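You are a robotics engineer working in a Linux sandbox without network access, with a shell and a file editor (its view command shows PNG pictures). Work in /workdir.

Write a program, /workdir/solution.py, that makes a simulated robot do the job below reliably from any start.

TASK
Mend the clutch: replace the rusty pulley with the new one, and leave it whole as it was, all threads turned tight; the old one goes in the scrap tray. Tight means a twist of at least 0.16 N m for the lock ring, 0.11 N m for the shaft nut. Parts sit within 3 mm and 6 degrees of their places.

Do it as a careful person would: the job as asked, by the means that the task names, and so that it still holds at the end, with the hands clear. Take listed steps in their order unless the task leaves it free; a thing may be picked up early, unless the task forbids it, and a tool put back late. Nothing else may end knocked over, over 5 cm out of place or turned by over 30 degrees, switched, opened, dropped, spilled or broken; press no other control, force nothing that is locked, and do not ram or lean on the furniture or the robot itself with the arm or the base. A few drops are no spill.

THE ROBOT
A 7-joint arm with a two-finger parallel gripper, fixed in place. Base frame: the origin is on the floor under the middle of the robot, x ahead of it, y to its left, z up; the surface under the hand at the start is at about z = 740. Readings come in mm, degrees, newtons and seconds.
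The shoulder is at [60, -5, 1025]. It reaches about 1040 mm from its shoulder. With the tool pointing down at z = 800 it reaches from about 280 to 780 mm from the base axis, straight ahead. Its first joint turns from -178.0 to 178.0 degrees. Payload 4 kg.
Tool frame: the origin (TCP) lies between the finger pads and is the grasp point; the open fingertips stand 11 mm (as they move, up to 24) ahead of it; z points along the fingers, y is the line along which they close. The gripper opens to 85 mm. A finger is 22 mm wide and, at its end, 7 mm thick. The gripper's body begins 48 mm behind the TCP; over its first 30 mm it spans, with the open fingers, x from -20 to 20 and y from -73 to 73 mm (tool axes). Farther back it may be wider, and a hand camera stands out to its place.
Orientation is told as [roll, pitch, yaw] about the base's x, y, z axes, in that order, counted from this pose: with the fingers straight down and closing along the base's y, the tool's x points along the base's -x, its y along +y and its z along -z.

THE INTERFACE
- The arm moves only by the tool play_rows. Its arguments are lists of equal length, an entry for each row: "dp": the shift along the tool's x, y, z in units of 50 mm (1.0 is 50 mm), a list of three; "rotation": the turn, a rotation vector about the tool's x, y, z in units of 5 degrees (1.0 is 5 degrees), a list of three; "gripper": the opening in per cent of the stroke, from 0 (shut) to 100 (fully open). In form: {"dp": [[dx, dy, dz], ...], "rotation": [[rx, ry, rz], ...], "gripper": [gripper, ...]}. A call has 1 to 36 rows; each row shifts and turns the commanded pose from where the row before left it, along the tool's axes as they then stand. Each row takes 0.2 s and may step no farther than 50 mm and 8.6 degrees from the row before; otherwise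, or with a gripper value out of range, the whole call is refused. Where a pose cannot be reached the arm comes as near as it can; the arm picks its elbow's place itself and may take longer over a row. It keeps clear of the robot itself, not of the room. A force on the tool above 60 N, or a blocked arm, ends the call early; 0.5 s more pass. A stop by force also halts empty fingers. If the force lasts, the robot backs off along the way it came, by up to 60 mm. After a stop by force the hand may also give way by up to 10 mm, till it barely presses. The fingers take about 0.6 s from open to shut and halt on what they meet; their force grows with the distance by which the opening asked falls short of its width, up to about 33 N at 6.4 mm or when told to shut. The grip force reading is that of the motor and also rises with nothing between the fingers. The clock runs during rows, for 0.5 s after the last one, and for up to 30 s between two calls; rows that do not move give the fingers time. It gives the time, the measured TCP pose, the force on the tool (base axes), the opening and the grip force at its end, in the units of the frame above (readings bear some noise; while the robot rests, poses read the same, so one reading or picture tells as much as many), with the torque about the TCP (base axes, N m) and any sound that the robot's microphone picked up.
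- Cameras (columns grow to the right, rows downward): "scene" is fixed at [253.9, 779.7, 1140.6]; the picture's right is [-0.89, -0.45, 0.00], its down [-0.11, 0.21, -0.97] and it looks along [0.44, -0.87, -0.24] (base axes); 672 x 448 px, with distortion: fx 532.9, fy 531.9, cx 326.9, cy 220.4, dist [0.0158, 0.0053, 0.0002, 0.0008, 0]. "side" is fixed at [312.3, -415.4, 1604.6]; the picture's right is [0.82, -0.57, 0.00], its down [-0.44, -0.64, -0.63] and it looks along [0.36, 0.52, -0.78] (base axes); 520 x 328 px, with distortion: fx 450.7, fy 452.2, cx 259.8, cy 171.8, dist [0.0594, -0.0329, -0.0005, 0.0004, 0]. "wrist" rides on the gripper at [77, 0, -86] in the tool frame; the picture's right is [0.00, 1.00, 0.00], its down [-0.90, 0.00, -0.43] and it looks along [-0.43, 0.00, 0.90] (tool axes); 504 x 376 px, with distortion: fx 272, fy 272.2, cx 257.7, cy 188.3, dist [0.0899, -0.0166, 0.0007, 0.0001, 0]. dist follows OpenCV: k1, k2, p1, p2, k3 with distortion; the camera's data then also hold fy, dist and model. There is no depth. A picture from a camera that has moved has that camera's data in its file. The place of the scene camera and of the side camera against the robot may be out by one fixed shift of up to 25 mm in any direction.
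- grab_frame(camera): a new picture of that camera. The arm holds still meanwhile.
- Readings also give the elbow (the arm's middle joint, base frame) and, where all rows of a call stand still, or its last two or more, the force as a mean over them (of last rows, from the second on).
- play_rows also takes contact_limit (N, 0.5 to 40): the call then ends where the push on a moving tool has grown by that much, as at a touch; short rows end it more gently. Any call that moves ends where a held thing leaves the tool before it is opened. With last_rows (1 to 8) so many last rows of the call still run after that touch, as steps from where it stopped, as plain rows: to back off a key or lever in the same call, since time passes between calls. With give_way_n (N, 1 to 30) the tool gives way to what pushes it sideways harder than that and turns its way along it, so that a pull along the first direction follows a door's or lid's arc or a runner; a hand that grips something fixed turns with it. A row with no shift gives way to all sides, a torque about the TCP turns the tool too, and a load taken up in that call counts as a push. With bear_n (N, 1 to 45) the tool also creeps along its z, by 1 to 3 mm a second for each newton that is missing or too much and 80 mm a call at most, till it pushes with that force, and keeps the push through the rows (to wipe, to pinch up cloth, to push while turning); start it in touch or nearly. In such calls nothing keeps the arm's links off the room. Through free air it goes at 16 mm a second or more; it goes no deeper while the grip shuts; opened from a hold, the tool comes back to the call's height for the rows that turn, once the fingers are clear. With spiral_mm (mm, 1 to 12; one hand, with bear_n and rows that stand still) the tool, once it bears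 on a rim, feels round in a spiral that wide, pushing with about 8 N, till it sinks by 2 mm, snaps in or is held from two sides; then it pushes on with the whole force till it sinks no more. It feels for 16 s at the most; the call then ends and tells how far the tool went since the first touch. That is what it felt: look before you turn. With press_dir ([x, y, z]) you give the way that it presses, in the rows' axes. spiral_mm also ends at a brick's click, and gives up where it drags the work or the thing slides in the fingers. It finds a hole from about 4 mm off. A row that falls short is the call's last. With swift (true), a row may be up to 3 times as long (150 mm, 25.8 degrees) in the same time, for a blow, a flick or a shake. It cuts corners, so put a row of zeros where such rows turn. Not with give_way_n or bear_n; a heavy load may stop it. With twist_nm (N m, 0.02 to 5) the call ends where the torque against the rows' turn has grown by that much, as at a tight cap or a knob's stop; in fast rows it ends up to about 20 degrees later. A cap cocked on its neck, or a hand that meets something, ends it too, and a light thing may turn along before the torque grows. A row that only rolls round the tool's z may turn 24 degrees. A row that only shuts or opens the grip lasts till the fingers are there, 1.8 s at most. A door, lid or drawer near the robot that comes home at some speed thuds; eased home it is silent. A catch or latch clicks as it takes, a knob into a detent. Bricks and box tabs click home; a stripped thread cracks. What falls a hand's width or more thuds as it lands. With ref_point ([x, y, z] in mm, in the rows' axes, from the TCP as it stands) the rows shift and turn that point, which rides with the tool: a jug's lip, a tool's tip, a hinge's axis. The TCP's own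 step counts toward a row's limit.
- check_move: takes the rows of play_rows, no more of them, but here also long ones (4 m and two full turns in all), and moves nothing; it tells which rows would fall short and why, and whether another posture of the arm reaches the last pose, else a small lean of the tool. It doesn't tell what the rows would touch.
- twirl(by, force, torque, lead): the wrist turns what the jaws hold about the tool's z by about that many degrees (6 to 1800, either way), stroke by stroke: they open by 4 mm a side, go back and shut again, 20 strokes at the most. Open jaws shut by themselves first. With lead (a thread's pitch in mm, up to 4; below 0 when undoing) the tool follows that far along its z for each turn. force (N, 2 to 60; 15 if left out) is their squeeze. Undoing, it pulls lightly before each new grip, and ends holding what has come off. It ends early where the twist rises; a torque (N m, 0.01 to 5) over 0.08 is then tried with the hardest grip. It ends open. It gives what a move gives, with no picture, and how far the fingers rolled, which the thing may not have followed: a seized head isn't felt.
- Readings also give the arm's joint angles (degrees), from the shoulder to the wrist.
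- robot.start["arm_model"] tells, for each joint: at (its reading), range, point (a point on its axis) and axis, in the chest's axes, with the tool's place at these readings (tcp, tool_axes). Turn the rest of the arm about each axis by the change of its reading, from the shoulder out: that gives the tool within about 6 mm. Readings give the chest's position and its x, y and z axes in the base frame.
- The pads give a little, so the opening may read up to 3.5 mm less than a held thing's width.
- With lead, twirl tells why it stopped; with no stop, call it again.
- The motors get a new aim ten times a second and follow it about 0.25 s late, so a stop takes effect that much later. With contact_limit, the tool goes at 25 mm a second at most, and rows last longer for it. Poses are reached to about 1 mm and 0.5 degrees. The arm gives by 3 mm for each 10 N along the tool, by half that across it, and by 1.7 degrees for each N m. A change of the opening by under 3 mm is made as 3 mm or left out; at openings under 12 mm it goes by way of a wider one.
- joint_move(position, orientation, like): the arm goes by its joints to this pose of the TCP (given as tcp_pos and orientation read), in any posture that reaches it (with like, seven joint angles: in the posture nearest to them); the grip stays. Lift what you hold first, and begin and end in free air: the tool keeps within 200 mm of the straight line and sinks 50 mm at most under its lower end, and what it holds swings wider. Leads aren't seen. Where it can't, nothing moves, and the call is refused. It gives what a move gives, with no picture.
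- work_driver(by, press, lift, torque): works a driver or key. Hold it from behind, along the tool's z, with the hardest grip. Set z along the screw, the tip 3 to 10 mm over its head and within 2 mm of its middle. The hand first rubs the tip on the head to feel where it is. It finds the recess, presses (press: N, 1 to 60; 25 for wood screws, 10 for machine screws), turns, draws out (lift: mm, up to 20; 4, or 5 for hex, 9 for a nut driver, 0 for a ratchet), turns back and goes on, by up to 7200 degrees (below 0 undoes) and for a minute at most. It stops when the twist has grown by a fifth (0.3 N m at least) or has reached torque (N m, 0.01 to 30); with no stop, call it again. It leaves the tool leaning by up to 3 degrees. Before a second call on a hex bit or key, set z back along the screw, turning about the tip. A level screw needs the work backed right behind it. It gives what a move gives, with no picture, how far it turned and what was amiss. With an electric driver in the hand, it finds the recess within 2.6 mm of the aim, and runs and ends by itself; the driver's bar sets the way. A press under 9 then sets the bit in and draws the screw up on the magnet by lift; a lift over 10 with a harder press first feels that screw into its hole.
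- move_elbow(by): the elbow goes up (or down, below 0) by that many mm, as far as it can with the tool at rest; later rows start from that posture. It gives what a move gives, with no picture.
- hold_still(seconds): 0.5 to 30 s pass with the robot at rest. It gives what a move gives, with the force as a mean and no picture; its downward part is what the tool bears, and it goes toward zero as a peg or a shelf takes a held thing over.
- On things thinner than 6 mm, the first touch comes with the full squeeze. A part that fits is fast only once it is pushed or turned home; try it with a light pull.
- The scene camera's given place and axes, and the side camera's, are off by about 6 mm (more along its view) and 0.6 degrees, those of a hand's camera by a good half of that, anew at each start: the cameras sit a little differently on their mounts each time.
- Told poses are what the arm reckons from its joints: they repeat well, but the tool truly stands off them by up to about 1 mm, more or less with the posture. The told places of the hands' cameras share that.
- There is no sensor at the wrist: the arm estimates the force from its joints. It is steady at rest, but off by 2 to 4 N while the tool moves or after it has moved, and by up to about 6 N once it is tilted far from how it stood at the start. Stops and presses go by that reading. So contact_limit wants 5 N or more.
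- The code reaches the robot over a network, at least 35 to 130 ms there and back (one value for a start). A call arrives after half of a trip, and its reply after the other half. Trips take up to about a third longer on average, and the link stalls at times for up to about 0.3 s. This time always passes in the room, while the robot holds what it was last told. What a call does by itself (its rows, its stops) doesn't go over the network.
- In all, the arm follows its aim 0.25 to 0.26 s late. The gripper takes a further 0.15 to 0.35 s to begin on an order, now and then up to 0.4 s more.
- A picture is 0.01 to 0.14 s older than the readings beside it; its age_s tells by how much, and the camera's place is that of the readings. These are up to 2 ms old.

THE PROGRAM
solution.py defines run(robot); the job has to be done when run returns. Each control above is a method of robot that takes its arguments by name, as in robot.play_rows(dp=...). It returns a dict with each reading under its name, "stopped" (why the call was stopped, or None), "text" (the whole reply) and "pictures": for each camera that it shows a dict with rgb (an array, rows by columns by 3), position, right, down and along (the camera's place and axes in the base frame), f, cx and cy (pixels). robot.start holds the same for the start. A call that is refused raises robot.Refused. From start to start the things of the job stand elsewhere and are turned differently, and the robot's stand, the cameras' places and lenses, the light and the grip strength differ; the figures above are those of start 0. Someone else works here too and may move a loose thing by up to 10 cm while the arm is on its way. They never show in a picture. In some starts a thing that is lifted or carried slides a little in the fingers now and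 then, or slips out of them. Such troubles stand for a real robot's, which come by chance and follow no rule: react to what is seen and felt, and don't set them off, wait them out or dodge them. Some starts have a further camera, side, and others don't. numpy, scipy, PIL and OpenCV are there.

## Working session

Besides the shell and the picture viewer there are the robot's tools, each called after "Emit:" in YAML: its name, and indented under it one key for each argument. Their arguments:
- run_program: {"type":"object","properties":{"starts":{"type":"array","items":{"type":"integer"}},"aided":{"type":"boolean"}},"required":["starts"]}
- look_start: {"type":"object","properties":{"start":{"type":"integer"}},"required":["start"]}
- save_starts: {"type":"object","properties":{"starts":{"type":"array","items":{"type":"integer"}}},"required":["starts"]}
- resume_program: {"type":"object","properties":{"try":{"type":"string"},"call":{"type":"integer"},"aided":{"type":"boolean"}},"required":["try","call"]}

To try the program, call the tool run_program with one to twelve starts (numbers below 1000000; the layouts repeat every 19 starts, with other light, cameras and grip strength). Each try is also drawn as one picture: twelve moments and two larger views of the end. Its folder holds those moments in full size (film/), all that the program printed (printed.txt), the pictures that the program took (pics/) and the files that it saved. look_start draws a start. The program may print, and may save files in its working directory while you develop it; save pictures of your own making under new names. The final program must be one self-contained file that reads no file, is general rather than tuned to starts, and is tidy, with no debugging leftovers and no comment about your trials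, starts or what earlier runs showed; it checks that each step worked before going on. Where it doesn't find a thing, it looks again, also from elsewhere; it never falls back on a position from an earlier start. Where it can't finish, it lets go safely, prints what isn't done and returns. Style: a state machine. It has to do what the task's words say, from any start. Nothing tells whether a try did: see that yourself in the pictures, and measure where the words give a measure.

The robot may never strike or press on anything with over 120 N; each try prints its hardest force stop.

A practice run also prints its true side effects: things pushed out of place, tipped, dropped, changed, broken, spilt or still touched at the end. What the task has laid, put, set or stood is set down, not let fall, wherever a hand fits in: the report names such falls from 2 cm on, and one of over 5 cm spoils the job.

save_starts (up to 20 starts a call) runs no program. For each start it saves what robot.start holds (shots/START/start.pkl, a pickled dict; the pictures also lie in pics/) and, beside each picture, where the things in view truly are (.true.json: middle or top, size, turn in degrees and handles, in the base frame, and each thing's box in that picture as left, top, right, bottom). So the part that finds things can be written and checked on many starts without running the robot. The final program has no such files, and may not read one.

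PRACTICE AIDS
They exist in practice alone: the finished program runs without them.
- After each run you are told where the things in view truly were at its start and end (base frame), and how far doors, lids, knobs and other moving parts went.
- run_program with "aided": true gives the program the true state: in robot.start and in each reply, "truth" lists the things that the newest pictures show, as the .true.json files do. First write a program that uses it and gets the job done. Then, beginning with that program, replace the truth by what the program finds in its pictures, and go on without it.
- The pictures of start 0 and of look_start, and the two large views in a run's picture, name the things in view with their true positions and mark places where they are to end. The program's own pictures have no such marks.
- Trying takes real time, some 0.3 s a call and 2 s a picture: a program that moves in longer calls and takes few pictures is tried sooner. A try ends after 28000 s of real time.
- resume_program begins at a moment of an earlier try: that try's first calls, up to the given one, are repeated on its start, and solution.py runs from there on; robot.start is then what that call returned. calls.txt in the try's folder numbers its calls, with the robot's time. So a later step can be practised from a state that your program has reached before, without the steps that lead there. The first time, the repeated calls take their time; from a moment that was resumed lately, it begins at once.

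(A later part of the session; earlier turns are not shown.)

```bash
cd /workdir; ls runs | tail -8; wc -l src/*; cat src/a_head.py src/b_vision.py
```

```text
033_start0
033_start1
033_start14
033_start4
034_start0
034_start1
034_start14
034_start4
  134 src/a_head.py
  104 src/b_vision.py
  148 src/c_arm.py
  615 src/d_job.py
   58 src/debug.py
   11 src/mk.py
 1070 total
"""Mend the compressor clutch: strip it, swap the pulley and build it up again.

Lengths are in mm and angles in degrees, in the base frame. The place of a
round part is the middle of its underside.
"""
import math
from dataclasses import dataclass, field

import cv2
import numpy as np
from scipy.spatial.transform import Rotation

UP = np.array([0.0, 0.0, 1.0])
LEVEL = np.eye(3)

# The robot.
FINGERS_DOWN = np.diag([-1.0, 1.0, -1.0])
SHOULDER = np.array([60.0, 0.0, 1025.0])
ARM_SPAN = 718.0          # shoulder to wrist, with the elbow still a little bent
HAND_LENGTH = 309.5       # wrist to TCP
STROKE = 85.0
TABLE = 740.0
HOVER = 50.0              # the hand looks at a thing from this far over its grip

# The clutch: heights above the seat of the pulley.
TABLE_TOP = -113.0
BOARD_TOP = -104.0
TRAY_FLOOR = -100.0
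COIL_TOP = 16.0
SHAFT_TIP = 63.0
CLEAR = 122.0             # with the TCP this high, whatever it holds passes over the shaft

# The pulley, and how it rests askew on the nose of the compressor.
RIM = 47.7
THICK = 26.0
PERCH_HEIGHT = 29.7
PERCH_TILT = 19.0

# Tints, as weights of the logarithms of red, green and blue.
YELLOW = np.array([0.5, 0.5, -1.0])
RED = np.array([1.0, -1.0, 0.0])


class Setback(Exception):
    """A step did not work."""


@dataclass(frozen=True)
class Looks:
    """How a round thing is known; circles are (radius, height above its place)."""
    edges: tuple              # the circles along which it shows an edge
    tints: tuple              # (circle, tint): together they come to at least
    least_tint: float
    least_score: float


NUT_LOOKS = Looks(((4.0, 9.0), (7.4, 9.0), (9.0, 1.0)), (((15.0, 0.0), YELLOW), ((5.5, 9.0), -YELLOW)), 0.12, 0.25)
RING_LOOKS = Looks(((15.0, 9.0), (20.7, 9.0)), (((18.0, 9.0), YELLOW),), 0.25, 0.25)
PLATE_LOOKS = Looks(((47.1, 4.0), (31.9, 12.7), (14.0, 27.0)),
                    (((24.0, 12.7), YELLOW), ((41.0, 4.0), -YELLOW)), 0.3, 0.2)
PULLEY_EDGES = tuple((radius, THICK) for radius in (15.2, 18.9, 22.6, 47.4))
NEW_LOOKS = Looks(PULLEY_EDGES, (((20.7, THICK), -YELLOW), ((35.0, THICK), -RED)), 0.0, 0.3)
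RUSTY_LOOKS = Looks(PULLEY_EDGES, (((35.0, THICK), RED), ((20.7, THICK), -RED)), 0.15, 0.25)


@dataclass(eq=False)
class Part:
    name: str
    looks: Looks
    seat: float               # height of its place on the clutch
    height: float
    width: float              # opening of the jaws that hold it
    depth: float              # TCP above its place when it is held
    shelf: float = 0.0        # height at which the open fingertips land on it or beside it
    aside: float = 0.0        # its axis from the TCP, along the tool's y
    pitch: float = 0.0
    turns: float = 0.0        # from the start of its thread to its seat
    tight: float = 0.0        # the twist that it has to hold, in N m
    place: np.ndarray = None  # where it lies; None while it is on the clutch
    yaw: float = 180.0        # of the hand that laid it there
    error: np.ndarray = field(default_factory=lambda: np.zeros(3))  # of the camera on it, in tool axes


def sin(angle):
    return math.sin(math.radians(angle))


def cos(angle):
    return math.cos(math.radians(angle))


def heading(angle):
    return np.array([cos(angle), sin(angle), 0.0])


def turn(axis, angle):
    return Rotation.from_rotvec(np.asarray(axis) * math.radians(angle)).as_matrix()


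def bearing(point):
    """The direction in which a point lies from the shoulder."""
    return math.degrees(math.atan2(point[1] - SHOULDER[1], point[0] - SHOULDER[0]))


def apart(a, b):
    return float(np.linalg.norm((a - b)[:2]))


def upright(yaw):
    return turn(UP, yaw) @ FINGERS_DOWN


def yaw_of(rot):
    return math.degrees(math.atan2(-rot[1, 0], -rot[0, 0])) % 360


def lean(direction, angle):
    """The turn that swings the fingertips of an upright hand toward a direction."""
    return turn(heading(direction - 90), angle)


def lean_to_reach(point):
    """The least outward lean with which the hand gets to a point."""
    for angle in range(30):
        swing = lean(bearing(point), angle)
        if np.linalg.norm(point + swing @ UP * HAND_LENGTH - SHOULDER) <= ARM_SPAN:
            break
    return swing


def tip_ahead(width):
    """How far the fingertips stand ahead of the TCP at an opening."""
    return 24.0 - 53.6 * (1 - math.sqrt(1 - ((width / 2 - 5.2) / 57) ** 2))


# ---------------------------------------------------------------- seeing

def grid(middle, half, pixel, frame=LEVEL):
    y, x = np.mgrid[-half:half + 1, -half:half + 1] * pixel
    return middle + x[..., None] * frame[:, 0] + y[..., None] * frame[:, 1]


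def plan_view(picture, middle, half, pixel, frame=LEVEL):
    """A square of a plane, redrawn as if seen from straight above, and what of it is in view."""
    image = picture["log"]
    rays = grid(middle, half, pixel, frame) - picture["position"]
    far = np.maximum(rays @ picture["along"], 1.0)
    u, v = rays @ picture["right"] / far, rays @ picture["down"] / far
    k1, k2, p1, p2, k3 = picture.get("dist", [0.0] * 5)
    r2 = np.minimum(u * u + v * v, 3.0)
    radial = 1 + r2 * (k1 + r2 * (k2 + r2 * k3))
    column = picture["cx"] + picture["f"] * (u * radial + 2 * p1 * u * v + p2 * (r2 + 2 * u * u))
    row = picture["cy"] + picture.get("fy", picture["f"]) * (v * radial + p1 * (r2 + 2 * v * v) + 2 * p2 * u * v)
    seen = (r2 < 3) & (column > 1) & (column < image.shape[1] - 2) & (row > 1) & (row < image.shape[0] - 2)
    view = cv2.remap(image, column.astype(np.float32), row.astype(np.float32), cv2.INTER_LINEAR,
                     borderMode=cv2.BORDER_REPLICATE)
    return view, seen


def fit_scores(picture, looks, middle, half, pixel, frame):
    """For each place round the middle, how well a thing there fits the picture (up to 1)."""
    blur = np.linalg.norm(middle - picture["position"]) / picture["f"]
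    spread = max(0.6 * pixel, 0.4 * blur)

    def survey(circle):
        radius, height = circle
        margin = int((radius + 3 * spread) / pixel) + 2
        view, seen = plan_view(picture, middle + height * frame[:, 2], half + margin, pixel, frame)
        y, x = np.mgrid[-margin:margin + 1, -margin:margin + 1] * pixel
        band = np.exp(-0.5 * ((np.hypot(x, y) - radius) / spread) ** 2)
        return view, seen, band / band.sum(), 2 * np.arctan2(y, x)

    def along(field, band):
        margin = len(band) // 2
        return cv2.filter2D(field, -1, band)[margin:-margin, margin:-margin]

    edge = tint = 0.0
    for circle in looks.edges:
        view, seen, band, doubled = survey(circle)
        gy, gx = np.gradient(cv2.GaussianBlur(view, (0, 0), 0.7), pixel / blur, axis=(0, 1))
        xx, yy, xy = (gx * gx).mean(2), (gy * gy).mean(2), (gx * gy).mean(2)
        weight = seen / (xx + yy + 0.07 ** 2)
        edge += along((xx - yy) * weight, band * np.cos(doubled)) + along(2 * xy * weight, band * np.sin(doubled))
    for circle, weights in looks.tints:
        view, _, band, _ = survey(circle)
        tint += along(view @ weights, band)
    return edge / len(looks.edges) * (tint >= looks.least_tint)


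def find_round(picture, looks, near, within, frame=LEVEL, allowed=None):
    """The best fitting place within a distance of a guess, in the guess's plane, and its score."""
    blur = np.linalg.norm(near - picture["position"]) / picture["f"]
    for pixel in (blur, 0.5 * blur):
        half = int(within / pixel) + 1
        places = grid(near, half, pixel, frame)
        scores = fit_scores(picture, looks, near, half, pixel, frame) * (allowed(places) if allowed else 1)
        near, within = places[np.unravel_index(scores.argmax(), scores.shape)], 2.5 * pixel
    return near, float(scores.max())


def find_in_depth(picture, looks, near, within, depth, frame=LEVEL):
    """Like find_round, but it also tries places nearer to the camera and farther from it."""
    ray = (near - picture["position"]) / np.linalg.norm(near - picture["position"])
    for steps, within in ((np.arange(-depth, depth + 0.1, 2.0), within), (np.arange(-1.5, 1.6, 0.5), 1.0)):
        near, score = max((find_round(picture, looks, near + ray * step, within, frame) for step in steps),
                          key=lambda fit: fit[1])
    return near, score


def find_tray(picture, near, within):
    """The middle of a red square of the tray's size, or None."""
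    pixel = 2.0
    half = int((within + 110) / pixel)
    view, seen = plan_view(picture, near + 10 * UP, half, pixel)
    red = seen & (view[..., 0] - view[..., 1] > 0.62) & (view[..., 1] - view[..., 2] < 0.3)
    red = cv2.morphologyEx(red.astype(np.uint8), cv2.MORPH_OPEN, np.ones((3, 3), np.uint8))
    best, best_fill = None, 0.85
    for outline in cv2.findContours(red, cv2.RETR_EXTERNAL, cv2.CHAIN_APPROX_SIMPLE)[0]:
        (x, y), sides, _ = cv2.minAreaRect(outline)
        if 135 < min(sides) * pixel and max(sides) * pixel < 180:
            fill = cv2.contourArea(cv2.convexHull(outline)) / (sides[0] * sides[1])
            if fill > best_fill:
                best, best_fill = near + pixel * np.array([x - half, y - half, 0.0]), fill
    return best


def is_bare(picture, spot, half):
    """Whether a square of the table is in view and of one tint all over."""
    view, seen = plan_view(picture, spot, int(half / 2), 2.0)
    tints = cv2.GaussianBlur(view, (0, 0), 1.5) @ np.stack([YELLOW, RED], 1)
    return bool(seen.all() and np.abs(tints - np.median(tints, axis=(0, 1))).max() < 0.17)


def prepared(picture, shift):
    """A picture with its camera's place put right, and its colours made fit for comparing."""
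    log = np.log(picture["rgb"].astype(np.float32) + 20)
    return dict(picture, position=np.asarray(picture["position"]) + shift, log=cv2.GaussianBlur(log, (0, 0), 0.6))
```

```bash
cd /workdir; cat src/c_arm.py src/debug.py src/mk.py
```

```text
# ---------------------------------------------------------------- moving

class Arm:
    """Moves the hand through poses and keeps the latest readings."""

    def __init__(self, robot):
        self.robot = robot
        self.note(robot.start)
        self.aim = self.pos, self.rot
        self.opening = min(self.width, STROKE)
        self.camera_shift = np.zeros(3)

    def note(self, reply):
        self.reply = reply
        self.pos = np.array(reply["tcp_pos"], float)
        self.rot = Rotation.from_euler("xyz", reply["orientation"], degrees=True).as_matrix() @ FINGERS_DOWN
        self.width = reply["gripper_width"]
        self.stopped = reply["stopped"] or ""

    @property
    def yaw(self):
        return yaw_of(self.rot)

    def look(self):
        picture = self.robot.grab_frame(camera="wrist")["pictures"]["wrist"]
        #D D.keep(picture, self)
        return prepared(picture, self.rot @ self.camera_shift)

    def follow(self, poses, openings=None, step=25.0, swing=8.0, rest=0, **options):
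        """Runs through poses (position, axes); tells whether it got to the last one unstopped."""
        pos, rot = self.aim
        rows = []
        for (goal, goal_rot), opening in zip(poses, openings or [self.opening] * len(poses)):
            twist = Rotation.from_matrix(rot.T @ goal_rot).as_rotvec()
            count = max(1, math.ceil(max(np.linalg.norm(goal - pos) / step, np.degrees(np.linalg.norm(twist)) / swing)))
            for i in range(count):
                axes = rot @ Rotation.from_rotvec(twist * i / count).as_matrix()
                rows.append(((axes.T @ (goal - pos) / count / 50).tolist(), (np.degrees(twist) / count / 5).tolist(),
                             float(np.clip(100 * opening / STROKE, 0, 100))))
            pos, rot, self.opening = goal, goal_rot, opening
        rows += [([0, 0, 0], [0, 0, 0], rows[-1][2])] * rest
        for first in range(0, len(rows), 36):
            shifts, turns, grips = (list(column) for column in zip(*rows[first:first + 36]))
            self.note(self.robot.play_rows(dp=shifts, rotation=turns, gripper=grips, **options))
            if self.stopped:
                #D print("   stop:", self.stopped[:110], self.pos)
                self.aim = self.pos, self.rot
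                return False
        self.aim = pos, rot
        return True

    def move(self, *poses, opening=None, step=25.0):
        """Goes through free air, and takes up the drift between the aim and the readings."""
        openings = None if opening is None else [opening] * len(poses)
        for _ in range(2):
            if not self.follow(poses, openings, step, rest=1):
                raise Setback("the hand was stopped on its way")
            poses = poses[-1:]
            goal, goal_rot = poses[0]
            miss = Rotation.from_matrix(self.rot @ goal_rot.T).as_rotvec()
            if np.linalg.norm(self.pos - goal) < 4 and np.degrees(np.linalg.norm(miss)) < 2:
                self.aim = (goal + self.pos) / 2, Rotation.from_rotvec(miss / 2).as_matrix() @ goal_rot
                return
            self.aim = self.pos, self.rot
        raise Setback("the hand does not get to its goal")

    def shift(self, by, **options):
        return self.follow([(self.aim[0] + by, self.aim[1])], **options)

    def roll(self, angle, **options):
        """Turns the upright hand, clockwise from above for a positive angle."""
        return self.follow([(self.aim[0], turn(UP, -angle) @ self.aim[1])], **options)

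    def grip(self, opening):
        self.follow([self.aim], [opening], rest=2)

    def feel_to(self, height, limit=6.0):
        """Sinks or rises to a height unless it twice meets something; tells whether it met anything."""
        pos, rot = self.aim
        touched = None
        for _ in range(5):
            if self.follow([(np.array([pos[0], pos[1], height]), rot)], step=2.0, contact_limit=limit):
                return False
            self.aim = np.array([pos[0], pos[1], self.pos[2]]), rot
            if touched is not None and abs(touched - self.pos[2]) < 0.8:
                break
            touched = self.pos[2]
        return True

    def feel_in(self, force, width):
        """Bears down and feels round for the hole."""
        self.follow([self.aim], rest=3, bear_n=force, spiral_mm=width)
        self.aim = self.pos, self.rot

    def twirl(self, **options):
        self.note(self.robot.twirl(**options))
        self.aim = self.pos, self.rot
        self.opening = 0.0 if self.reply["gripper_force"] > 5 else self.width
        #D print("   twirl", options, self.pos, round(self.yaw), self.width, self.reply.get("fingers rolled"), self.stopped[:90])
        return abs(self.reply.get("fingers rolled") or 0.0)

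    def unwind(self, pos, rot):
        """Goes to a pose by the joints, into the plain posture with the elbow up."""
        angles = Rotation.from_matrix(rot @ FINGERS_DOWN).as_euler("xyz", degrees=True)
        like = [bearing(pos), 40, 0, 65, 0, 75, (angles[2] - bearing(pos)) % 360 - 180]
        self.note(self.robot.joint_move(position=pos.tolist(), orientation=angles.tolist(), like=like))
        self.aim = self.pos, self.rot
        if self.stopped:
            raise Setback("the arm was stopped on its way")
        self.aim = pos, rot


class Hook:
    """Steers the hand from one side of the compressor by the tip of its lower finger.

    The tip stands `out` from the axis and `up` from the pulley's seat; the fingers
    point toward the heading `side`, downward by `slope`, and are `gap` apart.
    """

    def __init__(self, arm, axis, **stance):
        self.arm, self.axis, self.stance = arm, axis, stance

    def pose(self, out, up, slope, side, gap):
        rot = lean(side, 90 - slope) @ upright(side + 90)
        return self.axis - out * heading(side) + up * UP - rot @ [0, gap / 2, tip_ahead(gap)], rot

    def to(self, rows, rest=0, grip=None, **stance):
        """Goes to a new stance; grip is an opening, None to keep it, or "gap" to follow the gap."""
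        old, self.stance = self.stance, {**self.stance, **stance}
        steps = [{key: old[key] + (self.stance[key] - old[key]) * i / rows for key in old} for i in range(1, rows + 1)]
        openings = [step["gap"] if grip == "gap" else self.arm.opening if grip is None else grip for step in steps]
        self.arm.follow([self.pose(**step) for step in steps], openings, rest=rest)
        #D D.hook(self)

    @property
    def tip(self):
        """Where the tip is, as (out, up)."""
        arm = self.arm
        tip = arm.pos + arm.rot @ [0, arm.width / 2, tip_ahead(arm.width)] - self.axis
        return -tip @ heading(self.stance["side"]), tip[2]

    def at_rim(self, rows, away, height, tilt, bite, gap=THICK, **options):
        """Goes to where the fingers reach `bite` over the near rim of a pulley that leans away."""
        reach, play = RIM - bite, (gap - THICK) / 2
        self.to(rows, out=reach * cos(tilt) + play * sin(tilt) - away,
                up=reach * sin(tilt) - play * cos(tilt) + height, slope=tilt, gap=gap, **options)


import pickle, base64, json
np.set_printoptions(precision=1, suppress=True, linewidth=200)
import builtins
def print(*a):
    with open('log.txt', 'a') as f: builtins.print(*a, file=f)
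    if str(a[0]).startswith(('Not', 'The ', 'Set')): builtins.print(*a)
class Proxy:
    def __init__(s, r): s.r = r; s.start = r.start; s.Refused = r.Refused
    def __getattr__(s, k):
        f = getattr(s.r, k)
        def g(**kw):
            rep = f(**kw); D.calls += 1; D.time = rep.get('time_s', D.time)
            for t in rep.get('truth') or []: D.T[t['name']] = t
            known = ('stopped','mean force','time_s','tcp_pos','orientation','force:','ft_torque','gripper_width','gripper_force','elbow','chest','joint angles','truth','joints allow','fingers rolled','strokes','picture','camera')
            if k != 'grab_frame':
                for l in rep['text'].split('\n'):
                    if l and not l.startswith(known): print('      >', D.calls, l[:200])
            return rep
        return g
class D:
    calls = 0; time = 0; T = {}; n = 0; SAVED = None; name = ''; HOOK = True
    @staticmethod
    def wrap(r):
        D.robot = Proxy(r); D.aided = 'truth' in r.start
        return D.robot
    @staticmethod
    def keep(P, arm):
        D.n += 1
        pickle.dump(dict(P, tcp=arm.pos, R=arm.rot, shift=arm.camera_shift, truth=list(D.T.values()), w=arm.width), open(f'p{D.calls:03d}_{D.name}.pkl', 'wb'))
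    @staticmethod
    def truth(*names, grab=True):
        if not D.aided: return ''
        if grab: D.robot.grab_frame(camera='scene')
        return ' | '.join(f"{n.split()[0][:5]} {[int(x) for x in t.get('centre', t.get('top', []))]} y{t.get('yaw', 0):.0f} t{t.get('tilt')}" for n, t in D.T.items() if (n in names if names else n.split()[-1] in ('pulley', 'plate', 'nut', 'ring', 'compressor', 'tray')))
    @staticmethod
    def hook(h):
        a = h.arm; s = h.stance; F = np.array(a.reply['force']); o, u = h.tip
        print(f"      h{D.calls} cmd {s['out']:.1f} {s['up']:.1f} sl {s['slope']:.1f} sd {s['side']:.0f} g {a.opening:.0f} | {o:.1f} {u:.1f} sl {-math.degrees(math.asin(a.rot[2,2])):.1f} P {-F @ heading(s['side']):.1f} Fz {F[2]:.1f} w {a.width} gf {a.reply['gripper_force']} |", D.truth('rusty pulley' if D.name.startswith('loosen') else 'new pulley') if D.HOOK else '')
    @staticmethod
    def state(job, st):
        D.name = st.__name__; t = D.truth()
        print(f"== {D.name} call {D.calls} t={D.time} axis {job.axis} {t}")
        parts = {k: {f: getattr(v, f) for f in ('place', 'yaw', 'error', 'depth')} for k, v in vars(job).items() if isinstance(v, Part)}
        key = {v: k for k, v in vars(job).items() if isinstance(v, Part)}
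        S = dict(name=D.name, calls=D.calls, parts=parts, spots={key[p]: v for p, v in job.spots.items()}, held=key.get(job.held), aim=job.arm.aim, opening=job.arm.opening, shift=job.arm.camera_shift,
                 rest={k: v for k, v in vars(job).items() if k not in parts and k not in ('arm', 'spots', 'held') and not callable(v) and k != 'setbacks'})
        pickle.dump(S, open(f's{D.calls:03d}_{D.name}.pkl', 'wb'))
    @staticmethod
    def resume(job):
        if not D.SAVED: return None
        S = pickle.loads(base64.b64decode(D.SAVED)); D.calls = S['calls']
        for k, v in S['parts'].items():
            for f, x in v.items(): setattr(getattr(job, k), f, x)
        for k, v in S['rest'].items(): setattr(job, k, v)
        job.spots = {getattr(job, k): v for k, v in S['spots'].items()}; job.held = getattr(job, S['held']) if S['held'] else None
        job.arm.aim = S['aim']; job.arm.opening = S['opening']; job.arm.camera_shift = S['shift']
        return getattr(job, S['name'])
import sys, re, base64
src = ''.join(open(f'/workdir/src/{f}.py').read() for f in ('a_head', 'b_vision', 'c_arm', 'd_job'))
if 'final' in sys.argv:
    src = ''.join(l for l in src.splitlines(True) if not l.lstrip().startswith('#D '))
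else:
    src = re.sub(r'(?m)^(\s*)#D ', r'\1', src) + open('/workdir/src/debug.py').read()
    for a in sys.argv[1:]:
        if a.endswith('.pkl'): src += f"\nD.SAVED = {base64.b64encode(open(a,'rb').read())!r}\n"
        if a == 'nohook': src += "\nD.HOOK = False\n"
        if a.endswith('.py'): src += open(a).read()
open('/workdir/solution.py', 'w').write(src); compile(src, 's', 'exec')
```

```bash
cd /workdir; cat src/d_job.py
```

```text
# ---------------------------------------------------------------- the job

class Job:
    """The states of the repair, and the skills that they share."""

    def __init__(self, robot):
        self.arm = Arm(robot)
        self.nut = Part("shaft nut", NUT_LOOKS, seat=54.0, height=9.0, width=14.1, depth=26.0,
                        pitch=1.25, turns=6.0, tight=0.11)
        self.plate = Part("drive plate", PLATE_LOOKS, seat=26.7, height=27.0, width=28.1, depth=38.0, shelf=12.7)
        self.ring = Part("lock ring", RING_LOOKS, seat=26.0, height=9.0, width=42.2, depth=24.0,
                         pitch=1.5, turns=3.0, tight=0.16)
        self.rusty = Part("rusty pulley", RUSTY_LOOKS, seat=0.0, height=THICK, width=37.2, depth=35.0, aside=29.3)
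        self.new = Part("new pulley", NEW_LOOKS, seat=0.0, height=THICK, width=37.2, depth=35.0, aside=29.3)
        self.axis = None          # the middle of the pulley's seat
        self.tray = None
        self.spots = {}           # where the parts wait
        self.held = None

    # ---- getting about

    @property
    def side(self):
        """The heading along which the arm can point the fingers level at the clutch."""
        return bearing(self.axis) + 65

    def gate(self, point):
        """Where the way to or from a point comes to the height that clears the clutch."""
        away = (point - self.axis) * [1, 1, 0]
        gate = self.axis + away * min(1.0, 150 / max(np.linalg.norm(away), 1.0))
        gate[2] = max(point[2], self.axis[2] + CLEAR)
        while np.linalg.norm(gate + HAND_LENGTH * UP - SHOULDER) > ARM_SPAN + 5:
            gate -= 5 * heading(bearing(gate))
        return gate

    def travel(self, pos, rot, opening=None):
        arm = self.arm
        way = [(pos, rot)]
        if apart(arm.pos, pos) > 25:
            way = [(self.gate(arm.pos), upright(arm.yaw)), (self.gate(pos), upright(yaw_of(rot)))] + way
        arm.move(*way, opening=opening)
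        self.check_held()

    def check_held(self):
        if self.held and abs(self.arm.width - self.held.width) > 3:
            raise Setback(f"the {self.held.name} is not in the hand")

    def overview(self, point, height):
        """A picture of a place on the table from above."""
        self.travel(point + [-0.14 * height, 0, height], lean(0, 12) @ upright(180), STROKE)
        return self.arm.look()

    # ---- loose parts

    def is_open_ground(self, places):
        away = places - self.axis
        return (np.hypot(away[..., 0], away[..., 1]) > 85) & (away[..., 0] < 150)

    def search(self, part):
        """Looks for a loose part round its last place, from several sides."""
        for offset in ([0, 0, 0], [0, 130, 0], [0, -130, 0], [-110, 0, 0], [110, 0, 0]):
            middle = part.place + offset
            middle[0] = np.clip(middle[0], 400, self.axis[0] + 20)
            picture = self.overview(middle, 270)
            place, score = find_round(picture, part.looks, middle, 190, allowed=self.is_open_ground)
            #D print("   search", part.name, place, round(score, 2))
            if score > 0.7 * part.looks.least_score:
                part.place = place
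                return
        raise Setback(f"the {part.name} is nowhere to be seen")

    def grip_pose(self, part, place):
        """The pose of the hand that holds a part at a place on the table."""
        if part.aside:
            yaw = bearing(place) + 270
        else:
            yaw = next(yaw for yaw in part.yaw + np.array([0, 60, -60, 120, -120])
                       if apart(place - 85 * heading(yaw), self.axis) > 115)
        rot = upright(yaw)
        foot = place - rot @ [0, part.aside + part.width / 2, 0]
        swing = lean_to_reach(foot + rot @ [0, part.width / 2, -part.depth - HOVER])
        return foot + swing @ rot @ [0, part.width / 2, -part.depth], swing @ rot

    def see(self, part, within):
        """Where the camera, from close by, puts a loose part; None if it is not there."""
        place, score = find_round(self.arm.look(), part.looks, part.place, within, allowed=self.is_open_ground)
        #D print("   see", part.name, place, round(score, 2))
        return place if score > part.looks.least_score else None

    def hover(self, part):
        """Comes over a loose part and follows it till it lies still."""
        for _ in range(8):
            pos, rot = self.grip_pose(part, part.place)
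            self.travel(pos + HOVER * UP, rot, part.width + 16)
            place = self.see(part, 45)
            if place is None:
                self.search(part)
                continue
            place -= (rot @ part.error) * [1, 1, 0]
            moved, part.place = apart(place, part.place), place
            if moved < 2.5:
                return
        raise Setback(f"the {part.name} is not found lying still")

    def pick(self, part):
        arm = self.arm
        for _ in range(5):
            self.hover(part)
            pos, rot = self.grip_pose(part, part.place)
            toe = (rot @ [0, -arm.width / 2, tip_ahead(arm.width)])[2]
            landing = part.place[2] + part.shelf - toe
            arm.move((np.array([pos[0], pos[1], landing + part.height - part.shelf + 5]), rot), step=10)
            arm.feel_to(landing - 14)
            error = arm.pos[2] - landing
            #D print("   landing error", round(error, 1))
            if TABLE_TOP - 4 < part.place[2] + error - self.axis[2] < TRAY_FLOOR + 7:
                part.place = part.place + error * UP
            if abs(error) < 3:
                arm.move((pos + error * UP, rot), step=5)
                self.take(part)
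                if self.held:
                    arm.shift(15 * UP, step=4)
                    arm.shift((HOVER - 15) * UP, step=10)
                    self.check_held()
                    return
            arm.move((pos + HOVER * UP, rot), opening=part.width + 16)
        raise Setback(f"the {part.name} could not be gripped")

    def take(self, part):
        self.arm.grip(0)
        self.held = part if abs(self.arm.width - part.width) < 3 else None
        #D print("   take", part.name, self.arm.pos, self.arm.width, self.arm.reply["gripper_force"])

    def let_go(self, by=12):
        self.arm.grip(self.held.width + by)
        self.held = None

    def lay(self, part, place):
        """Sets the held part down, and sees where it lies."""
        arm = self.arm
        part.yaw = 180.0
        pos, rot = self.grip_pose(part, place)
        self.travel(pos + HOVER * UP, rot)
        arm.move((pos + 14 * UP, rot), step=10)
        landed = arm.feel_to(pos[2] - 10)
        self.check_held()
        #D print("   lay error", round(arm.pos[2] - pos[2], 1))
        if not landed or arm.pos[2] > pos[2] + 13:
            raise Setback(f"the {part.name} finds no footing")
        part.place, part.yaw = place + (arm.pos - pos) * [1, 1, 0], yaw_of(rot)
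        self.let_go()
        arm.move((pos + HOVER * UP, rot), step=10)
        seen = self.see(part, 12)
        if seen is not None and apart(seen, part.place) < 2.5:
            part.error = rot.T @ (seen - part.place)
        elif seen is not None:
            part.place = seen

    def has_slid(self, part):
        """Whether the held part no longer sits in the hand as it was taken."""
        expected = self.arm.pos + self.arm.rot @ [0, part.aside, part.depth]
        place, score = find_round(self.arm.look(), part.looks, expected, 10)
        #D print("   in hand", part.name, self.arm.rot.T @ (place - expected), round(score, 2))
        return score < 0.7 * part.looks.least_score or apart(place, expected) > 4

    # ---- parts on the clutch

    def on_axis(self, height, yaw=180.0):
        return self.axis + height * UP, upright(yaw)

    def recentre(self, part):
        """Looks at the uppermost part on the clutch, and follows the axis if it has moved."""
        for _ in range(4):
            self.travel(*self.on_axis(part.seat + part.height + 60), STROKE)
            place, score = find_round(self.arm.look(), part.looks, self.axis + part.seat * UP, 110)
            #D print("   recentre", part.name, place, round(score, 2))
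            if score < part.looks.least_score:
                return False
            moved = apart(place, self.axis)
            if moved > 1:
                self.axis = place - part.seat * UP
            if moved < 4:
                return True
        return False

    def top_height(self, height, opening, aside=np.zeros(3)):
        """Feels with the fingertips for a top that should stand at a height; tells where it does."""
        arm = self.arm
        pos, rot = self.on_axis(height + tip_ahead(opening))
        self.travel(pos + aside + 45 * UP, rot, opening)
        arm.move((pos + aside + 12 * UP, rot), step=10)
        arm.feel_to(pos[2] - 16)
        found = arm.pos[2] - tip_ahead(opening) - self.axis[2]
        arm.shift(20 * UP, step=10)
        #D print("   top", height, round(found, 1))
        return found

    def surround(self, part, lift=0.0, yaw=180.0):
        """Brings the open fingers to either side of a part on the clutch."""
        pos, rot = self.on_axis(part.seat + part.depth + lift, yaw)
        self.travel(pos + 32 * UP, rot, part.width + 16)
        self.arm.move((pos + 14 * UP, rot), step=10)
        if self.arm.feel_to(pos[2]) and self.arm.pos[2] > pos[2] + 2.5:
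            raise Setback(f"the fingers do not get round the {part.name}")

    def is_fast(self):
        """Tries what the jaws hold with a light pull."""
        arm = self.arm
        before = arm.aim
        start = arm.pos[2]
        pulled = arm.follow([(np.array([*before[0][:2], start + 8]), before[1])], step=2, rest=1)
        fast = pulled and arm.pos[2] < start + 3.5
        #D print("   pull", round(arm.pos[2] - start, 1), arm.reply["force"])
        if fast:
            arm.follow([before], step=3)
        return fast

    def face_flats(self):
        """Turns the hand till its jaws shut on two flats of the nut."""
        arm = self.arm
        for _ in range(5):
            arm.grip(0)
            if arm.width < self.nut.width + 0.8:
                return
            arm.grip(self.nut.width + 10)
            arm.roll(-13)

    def unscrew(self, part):
        arm = self.arm
        self.surround(part)
        if part is self.nut:
            self.face_flats()
        yaw, turns = arm.yaw, 0.0
        while turns < part.turns + 4:
            turns += max(arm.twirl(by=-720, force=20, lead=-part.pitch), 180) / 360
            if "come off" in arm.stopped or turns > part.turns + 1.5:
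                self.take(part)
                if self.held and not self.is_fast():
                    self.draw_off(part)
                    return
                self.held = None
            arm.grip(part.width + 10)
            arm.move(self.on_axis(part.seat + part.depth + min(turns, part.turns) * part.pitch, yaw))
        raise Setback(f"the {part.name} does not come off")

    def draw_off(self, part):
        arm = self.arm
        if arm.feel_to(self.axis[2] + SHAFT_TIP + part.depth + 10, limit=14):
            raise Setback(f"the {part.name} hangs on the shaft")
        self.travel(*self.on_axis(CLEAR))

    def bring(self, part, height, opening=None):
        """Fetches a loose part and holds it over the axis; one that has slid is taken anew."""
        for _ in range(3):
            self.pick(part)
            self.travel(*self.on_axis(height, yaw_of(self.arm.rot) - part.yaw + 180))
            if not self.has_slid(part):
                return
            self.lay(part, self.spots[part])
        raise Setback(f"the {part.name} keeps sliding in the fingers")

    def start_thread(self, part):
        arm = self.arm
        self.bring(part, SHAFT_TIP + part.depth + 14)
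        pos, rot = self.on_axis(part.seat + part.turns * part.pitch + part.depth)
        arm.move((pos + 10 * UP, rot), step=8)
        for attempt in range(3):
            arm.feel_to(pos[2] - 8)
            #D print("   thread met", arm.pos - pos)
            if attempt or arm.pos[2] > pos[2] + 2.5:
                arm.feel_in(6, 3)
            arm.shift(-3 * UP, step=1.5)
            arm.roll(120)
            self.check_held()
            if self.is_fast():
                self.let_go(10)
                part.place = None
                return
            arm.move((pos + 8 * UP, rot))
        raise Setback(f"the {part.name} does not take its thread")

    def run_down(self, part):
        """Turns a started part down to its seat and tightens it."""
        arm = self.arm
        left = part.turns - 0.33
        for _ in range(3):
            self.surround(part, max(left, 0) * part.pitch)
            if part is self.nut:
                self.face_flats()
                arm.grip(part.width + 10)
            yaw = arm.yaw
            for _ in range(5):
                left -= arm.twirl(by=720, force=20, lead=part.pitch, torque=1.3 * part.tight) / 360
                if "twist" in arm.stopped:
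                    break
                arm.grip(part.width + 10)
                arm.move(self.on_axis(part.seat + part.depth + max(left, 0) * part.pitch, yaw))
            twist = self.tighten(part)
            arm.move(self.on_axis(part.seat + part.depth + 30), opening=part.width + 10, step=10)
            top = part.seat + part.height
            left = (self.top_height(top, max(part.width - 12, 10.4)) - top) / part.pitch
            if twist >= 1.4 * part.tight and left * part.pitch < 1.2:
                print(f"The {part.name} is down and holds a twist of {twist:.2f} N m.")
                return
        raise Setback(f"the {part.name} does not get tight")

    def tighten(self, part):
        """Turns on in small steps; gives the most twist that the thread held at rest."""
        arm = self.arm
        most = 0.0
        for _ in range(7):
            arm.grip(0)
            arm.roll(5 if part is self.nut else 8, swing=2, rest=2)
            loaded = arm.reply["ft_torque"][2]
            #D w = arm.width
            arm.grip(part.width + 10)
            most = max(most, loaded - arm.reply["ft_torque"][2])
            #D print("   twist", round(loaded - arm.reply["ft_torque"][2], 2), round(arm.yaw, 1), w, D.truth(part.name))
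            if most >= 1.9 * part.tight:
                break
        return most

    # ---- the pulleys

    def perch(self, away=0.0, height=PERCH_HEIGHT, tilt=PERCH_TILT):
        """Place and axes of a pulley over the nose that leans away from the hand's side."""
        return self.axis + away * heading(self.side) + height * UP, lean(self.side, -tilt)

    def by_wall(self, part, place, frame):
        """The pose of the hand that holds a pulley by its far wall, one finger in its bore."""
        rot = frame @ upright(self.side + 90)
        return place - rot @ [0, part.aside, part.depth], rot

    def find_perched(self, part):
        """Where the pulley is if it rests askew on the nose, else None."""
        place, frame = self.perch()
        pos, rot = self.by_wall(part, place, frame)
        self.travel(pos - 50 * rot[:, 2], rot, part.width + 10)
        picture = self.arm.look()
        found, score = find_round(picture, part.looks, place, 6, frame)
        _, seated = find_round(picture, part.looks, self.axis, 6)
        #D print("   perched", part.name, frame.T @ (found - place), round(score, 2), round(seated, 2))
        return found if score > max(part.looks.least_score, seated) else None

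    def hook_from(self, **stance):
        hook = Hook(self.arm, self.axis, side=self.side, **stance)
        self.travel(*self.on_axis(CLEAR + 10, self.side + 90))
        self.arm.unwind(self.axis - 110 * heading(self.side) + (CLEAR + 20) * UP, upright(self.side + 90))
        self.arm.move(hook.pose(**hook.stance), opening=stance["gap"])
        return hook

    def back_out(self, hook):
        """Takes the open hand away from the side of the clutch and sets it upright."""
        out, up = hook.tip
        hook.to(5, out=out + 25 * cos(hook.stance["slope"]), up=up + 25 * sin(hook.stance["slope"]))
        hook.to(8, out=70, up=CLEAR - 20, slope=55)
        self.arm.move((self.axis - 70 * heading(self.side) + (CLEAR + 10) * UP, upright(self.side + 90)))

    def jack_up(self, hook):
        """Works the old pulley up: one fingertip under its rim, the other pad on the shaft's end."""
        arm, slope = self.arm, hook.stance["slope"]
        hook.to(6, 2, up=12)
        hook.to(6, 1, out=50, up=-4.5)
        hook.to(5, 1, out=44.5)
        hook.to(8, out=43, up=0.5)
        hook.to(4, 2, grip=78, gap=78)
        hook.to(2, 3, grip=69, gap=77)
        first = arm.width
        for stroke in range(9):
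            gap = arm.width
            rise = (first - gap) / cos(slope)
            if not 58 < gap < 82:
                break
            if rise > 11.5:
                return
            bite = min(3 + rise / 2, 8)
            hook.to(10 if stroke else 5, grip=gap - 8, gap=gap - 0.5, side=self.side + (15 if stroke % 2 else -15),
                    out=46 - bite * cos(slope), up=1.5 + rise - bite * sin(slope))
        raise Setback("the rusty pulley does not rise")

    def pinch_raised(self, hook):
        """Swings the hand level without letting the pulley down, and shuts it on the rim."""
        arm = self.arm
        out, up = hook.tip
        edge = up + (RIM - out) * math.tan(math.radians(hook.stance["slope"]))

        def toe(slope):
            return edge - 5.7 * math.tan(math.radians(slope))

        hook.to(5, side=self.side, out=39, up=toe(hook.stance["slope"]) + 2, gap=arm.width)
        for slope in (52, 46, 40, 34, 28):
            span = 46 * sin(slope) + (SHAFT_TIP - toe(slope)) * cos(slope)
            grip = min(span, arm.width + 1) - 4
            hook.to(3, grip=grip, gap=span if slope > 37 else grip, slope=slope, out=38, up=toe(slope) + 2.5)
        for slope in (18, 9, 0):
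            hook.to(4, slope=slope, out=hook.tip[0] - 5, up=toe(slope) + 2)
        hook.to(6, 1, out=hook.tip[0] - 7)
        for gap in (55, 42, 31):
            hook.to(4, 1, grip="gap", gap=gap, out=hook.tip[0] - 4)
        hook.to(2, 3, grip=0, gap=THICK)
        if abs(arm.width - THICK) > 2.5 or hook.tip[0] > RIM - 3:
            raise Setback("the rusty pulley is not caught by its rim")

    # ---- the states: each does one step and names the next

    def survey(self):
        arm = self.arm
        for x, y in ((610, 30), (610, 230), (610, -170), (480, 30), (480, 280), (480, -220)):
            arm.unwind(np.array([x, y, TABLE + 370]), lean(0, 12) @ upright(180))
            guess = np.array([x + 50, y, TABLE - TABLE_TOP + self.plate.seat])
            place, score = find_round(arm.look(), PLATE_LOOKS, guess, 260)
            #D print("   survey", place, round(score, 2))
            if score > PLATE_LOOKS.least_score:
                self.axis = place - self.plate.seat * UP
                break
        else:
            raise Setback("the clutch is nowhere to be seen")
        board = self.axis + BOARD_TOP * UP
        picture = self.overview(board, 360)
        self.tray = find_tray(picture, self.axis + TRAY_FLOOR * UP, 330)
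        self.new.place, score = find_round(picture, NEW_LOOKS, board, 360, allowed=self.is_open_ground)
        #D print("   tray", self.tray, "new", self.new.place, round(score, 2))
        if score < NEW_LOOKS.least_score:
            self.new.place = board
            self.search(self.new)
        front = self.axis + [-250, 0, TABLE_TOP]
        picture = self.overview(front, 330)
        spots = [front + [0, y, 0] for y in (0, 125, -125, 250, -250)]
        spots.sort(key=lambda spot: not is_bare(picture, spot, 58))
        #D print("   bare", [is_bare(picture, s, 58) for s in spots])
        self.spots = {self.nut: spots[0], self.ring: spots[1], self.plate: spots[2],
                      self.new: spots[3], self.rusty: spots[3]}
        return self.measure

    def measure(self):
        """Finds the axis by touch, and learns from it how the hand's camera sits."""
        arm, plate = self.arm, self.plate
        arm.camera_shift = np.zeros(3)
        for _ in range(3):
            self.travel(*self.on_axis(SHAFT_TIP + 55), STROKE)
            picture = arm.look()
            place, _ = find_round(picture, PLATE_LOOKS, self.axis + plate.seat * UP, 110)
            moved, self.axis = apart(place, self.axis), place - plate.seat * UP
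            if moved < 5:
                break
        seen, score = find_in_depth(picture, PLATE_LOOKS, place, 4, 18)
        #D print("   plate", place, seen, round(score, 2))
        if score < 2 * PLATE_LOOKS.least_score or moved >= 5:
            raise Setback("the clutch is not seen from close by")
        view = arm.rot
        top = self.top_height(plate.seat + plate.shelf, 46)
        if abs(top - plate.seat - plate.shelf) > 8:
            raise Setback("the drive plate is not felt where it was seen")
        self.axis[2] += top - plate.seat - plate.shelf
        for yaw in (180, 270, 180):
            arm.move(self.on_axis(plate.seat + plate.depth + 1, yaw), opening=46, step=10)
            arm.grip(0)
            if abs(arm.width - plate.width) > 2:
                raise Setback("the hub is not felt where it was seen")
            across = arm.rot[:, 1] * [1, 1, 0]
            self.axis = self.axis + across * ((arm.pos - self.axis) @ across)
            #D print("   hub", self.axis, arm.width, arm.reply["force"], arm.reply["gripper_force"])
            arm.grip(46)
        arm.camera_shift = view.T @ (self.axis + plate.seat * UP - seen)
        #D print("   camera", arm.camera_shift)
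        return self.remove_nut

    def remove_nut(self):
        self.unscrew(self.nut)
        self.lay(self.nut, self.spots[self.nut])
        return self.remove_plate

    def remove_plate(self):
        self.recentre(self.plate)
        self.surround(self.plate)
        self.take(self.plate)
        if not self.held:
            raise Setback("the hub of the drive plate is not gripped")
        self.draw_off(self.plate)
        self.lay(self.plate, self.spots[self.plate])
        return self.remove_ring

    def remove_ring(self):
        self.recentre(self.ring)
        self.unscrew(self.ring)
        self.lay(self.ring, self.spots[self.ring])
        return self.loosen_pulley

    def loosen_pulley(self):
        """The pulley is too wide for the jaws: it is jacked up and left askew on the nose."""
        self.recentre(self.rusty)
        hook = self.hook_from(out=52, up=67, slope=58, gap=STROKE)
        self.jack_up(hook)
        self.pinch_raised(hook)
        out, up = hook.tip
        bite = RIM - out
        hook.to(3, slope=-1.5, out=out - 0.5, up=up + 5)
        hook.to(10, slope=-2.5, up=PERCH_HEIGHT + 1.5)
        for away, height, tilt in ((-0.5, 31.5, 7), (-0.5, 31.5, 14), (0, 31, PERCH_TILT), (0, 29, PERCH_TILT)):
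            hook.at_rim(4, away, height, tilt, bite)
        hook.at_rim(3, 0, PERCH_HEIGHT, PERCH_TILT, bite, gap=40, grip="gap", rest=1)
        self.back_out(hook)
        return self.scrap_pulley

    def scrap_pulley(self):
        arm, rusty = self.arm, self.rusty
        for height in (300, 370):
            tray = find_tray(self.overview(self.tray, height), self.tray, 150)
            if tray is not None:
                break
        else:
            raise Setback("the scrap tray is nowhere to be seen")
        self.tray = tray
        place = self.find_perched(rusty)
        if place is None:
            raise Setback("the rusty pulley has not stayed up")
        pos, rot = self.by_wall(rusty, place, self.perch()[1])
        arm.move((pos - 22 * rot[:, 2], rot), step=10)
        if not arm.follow([(pos, rot)], step=2, contact_limit=7):
            raise Setback("the finger does not get into the bore")
        self.take(rusty)
        if not self.held:
            raise Setback("the wall of the rusty pulley is not gripped")
        way = ((0.5, 32, 18), (3.5, 34, 15), (4.5, 38, 9), (5.5, 45, 0), (6, 75, 0))
        arm.follow([self.by_wall(rusty, *self.perch(*pose)) for pose in way], step=2.5, swing=2)
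        self.check_held()
        #D self.has_slid(rusty)
        self.lay(rusty, self.tray + 5 * heading(bearing(self.tray)))
        return self.fetch_pulley

    def fetch_pulley(self):
        arm, new = self.arm, self.new
        self.pick(new)
        self.travel(*self.by_wall(new, *self.perch(6, 80, 0)))
        #D self.has_slid(new)
        way = ((5.5, 44, 0), (4.5, 37, 10), (3.5, 33, 16), (0, 30, PERCH_TILT), (0, 27, PERCH_TILT))
        arm.follow([self.by_wall(new, *self.perch(*pose)) for pose in way], step=2, swing=2, rest=1)
        #D print("   perch lag", arm.pos - arm.aim[0], arm.reply["force"])
        self.check_held()
        self.let_go(6)
        new.place = None
        arm.shift(-35 * arm.rot[:, 2], step=5)
        return self.seat_pulley

    def seat_pulley(self):
        """Levels the pulley by its rim, and lets it down on the lower finger."""
        arm, new = self.arm, self.new
        if self.find_perched(new) is not None:
            hook = self.hook_from(out=60, up=92, slope=55, gap=50)
            hook.at_rim(10, 0.5, PERCH_HEIGHT, 21, -15, gap=50, rest=1)
            hook.at_rim(6, 0.5, PERCH_HEIGHT, 21, 9, gap=50, rest=1)
            hook.at_rim(4, 0.5, PERCH_HEIGHT, 21, 9, gap=32, grip="gap", rest=1)
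            hook.at_rim(1, 0.5, PERCH_HEIGHT, 21, 9, grip=0, rest=3)
            for away, height, tilt in ((-0.8, 31.5, 19), (-1.1, 31, 15), (-1.3, 30, 11), (-1.5, 29, 7),
                                       (0, 27.3, 3), (0, 25, 0), (0, 22, -1)):
                hook.at_rim(4, away, height, tilt, 9)
            hook.to(3, 2, grip="gap", gap=34, slope=0, up=23.5)
            hook.to(6, 1, out=44)
            hook.to(20, 1, up=4.7)
            hook.to(6, out=54)
            self.back_out(hook)
        self.recentre(new)
        if self.top_height(THICK, 44) > THICK + 1.5:
            raise Setback("the new pulley is not on its seat")
        return self.fit_ring

    def fit_ring(self):
        self.start_thread(self.ring)
        self.run_down(self.ring)
        return self.fit_plate

    def fit_plate(self):
        arm, plate = self.arm, self.plate
        self.bring(plate, SHAFT_TIP + plate.depth + 8)
        home = self.axis[2] + plate.seat + plate.depth
        for _ in range(4):
            arm.feel_to(home - 6)
            #D print("   plate at", arm.pos - self.axis, round(arm.pos[2] - home, 1))
            if arm.pos[2] < home + 2:
                break
            arm.feel_in(8, 3)
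        self.check_held()
        self.let_go(16)
        plate.place = None
        if self.top_height(plate.seat + plate.shelf, 46) > plate.seat + plate.shelf + 1.5:
            raise Setback("the drive plate is not on its seat")
        return self.fit_nut

    def fit_nut(self):
        self.recentre(self.plate)
        self.start_thread(self.nut)
        self.run_down(self.nut)
        return self.inspect

    def inspect(self):
        picture = self.overview(self.axis + BOARD_TOP * UP, 360)
        return None


def run(robot):
    #D robot = D.wrap(robot)
    job = Job(robot)
    state = job.survey
    #D state = D.resume(job) or state
    while state:
        #D D.state(job, state)
        try:
            state = state()
        except Setback as setback:
            print("Not done:", setback)
            #D D.state(job, state)
            return
    #D D.state(job, job.inspect)
    print("The clutch is mended.")
```

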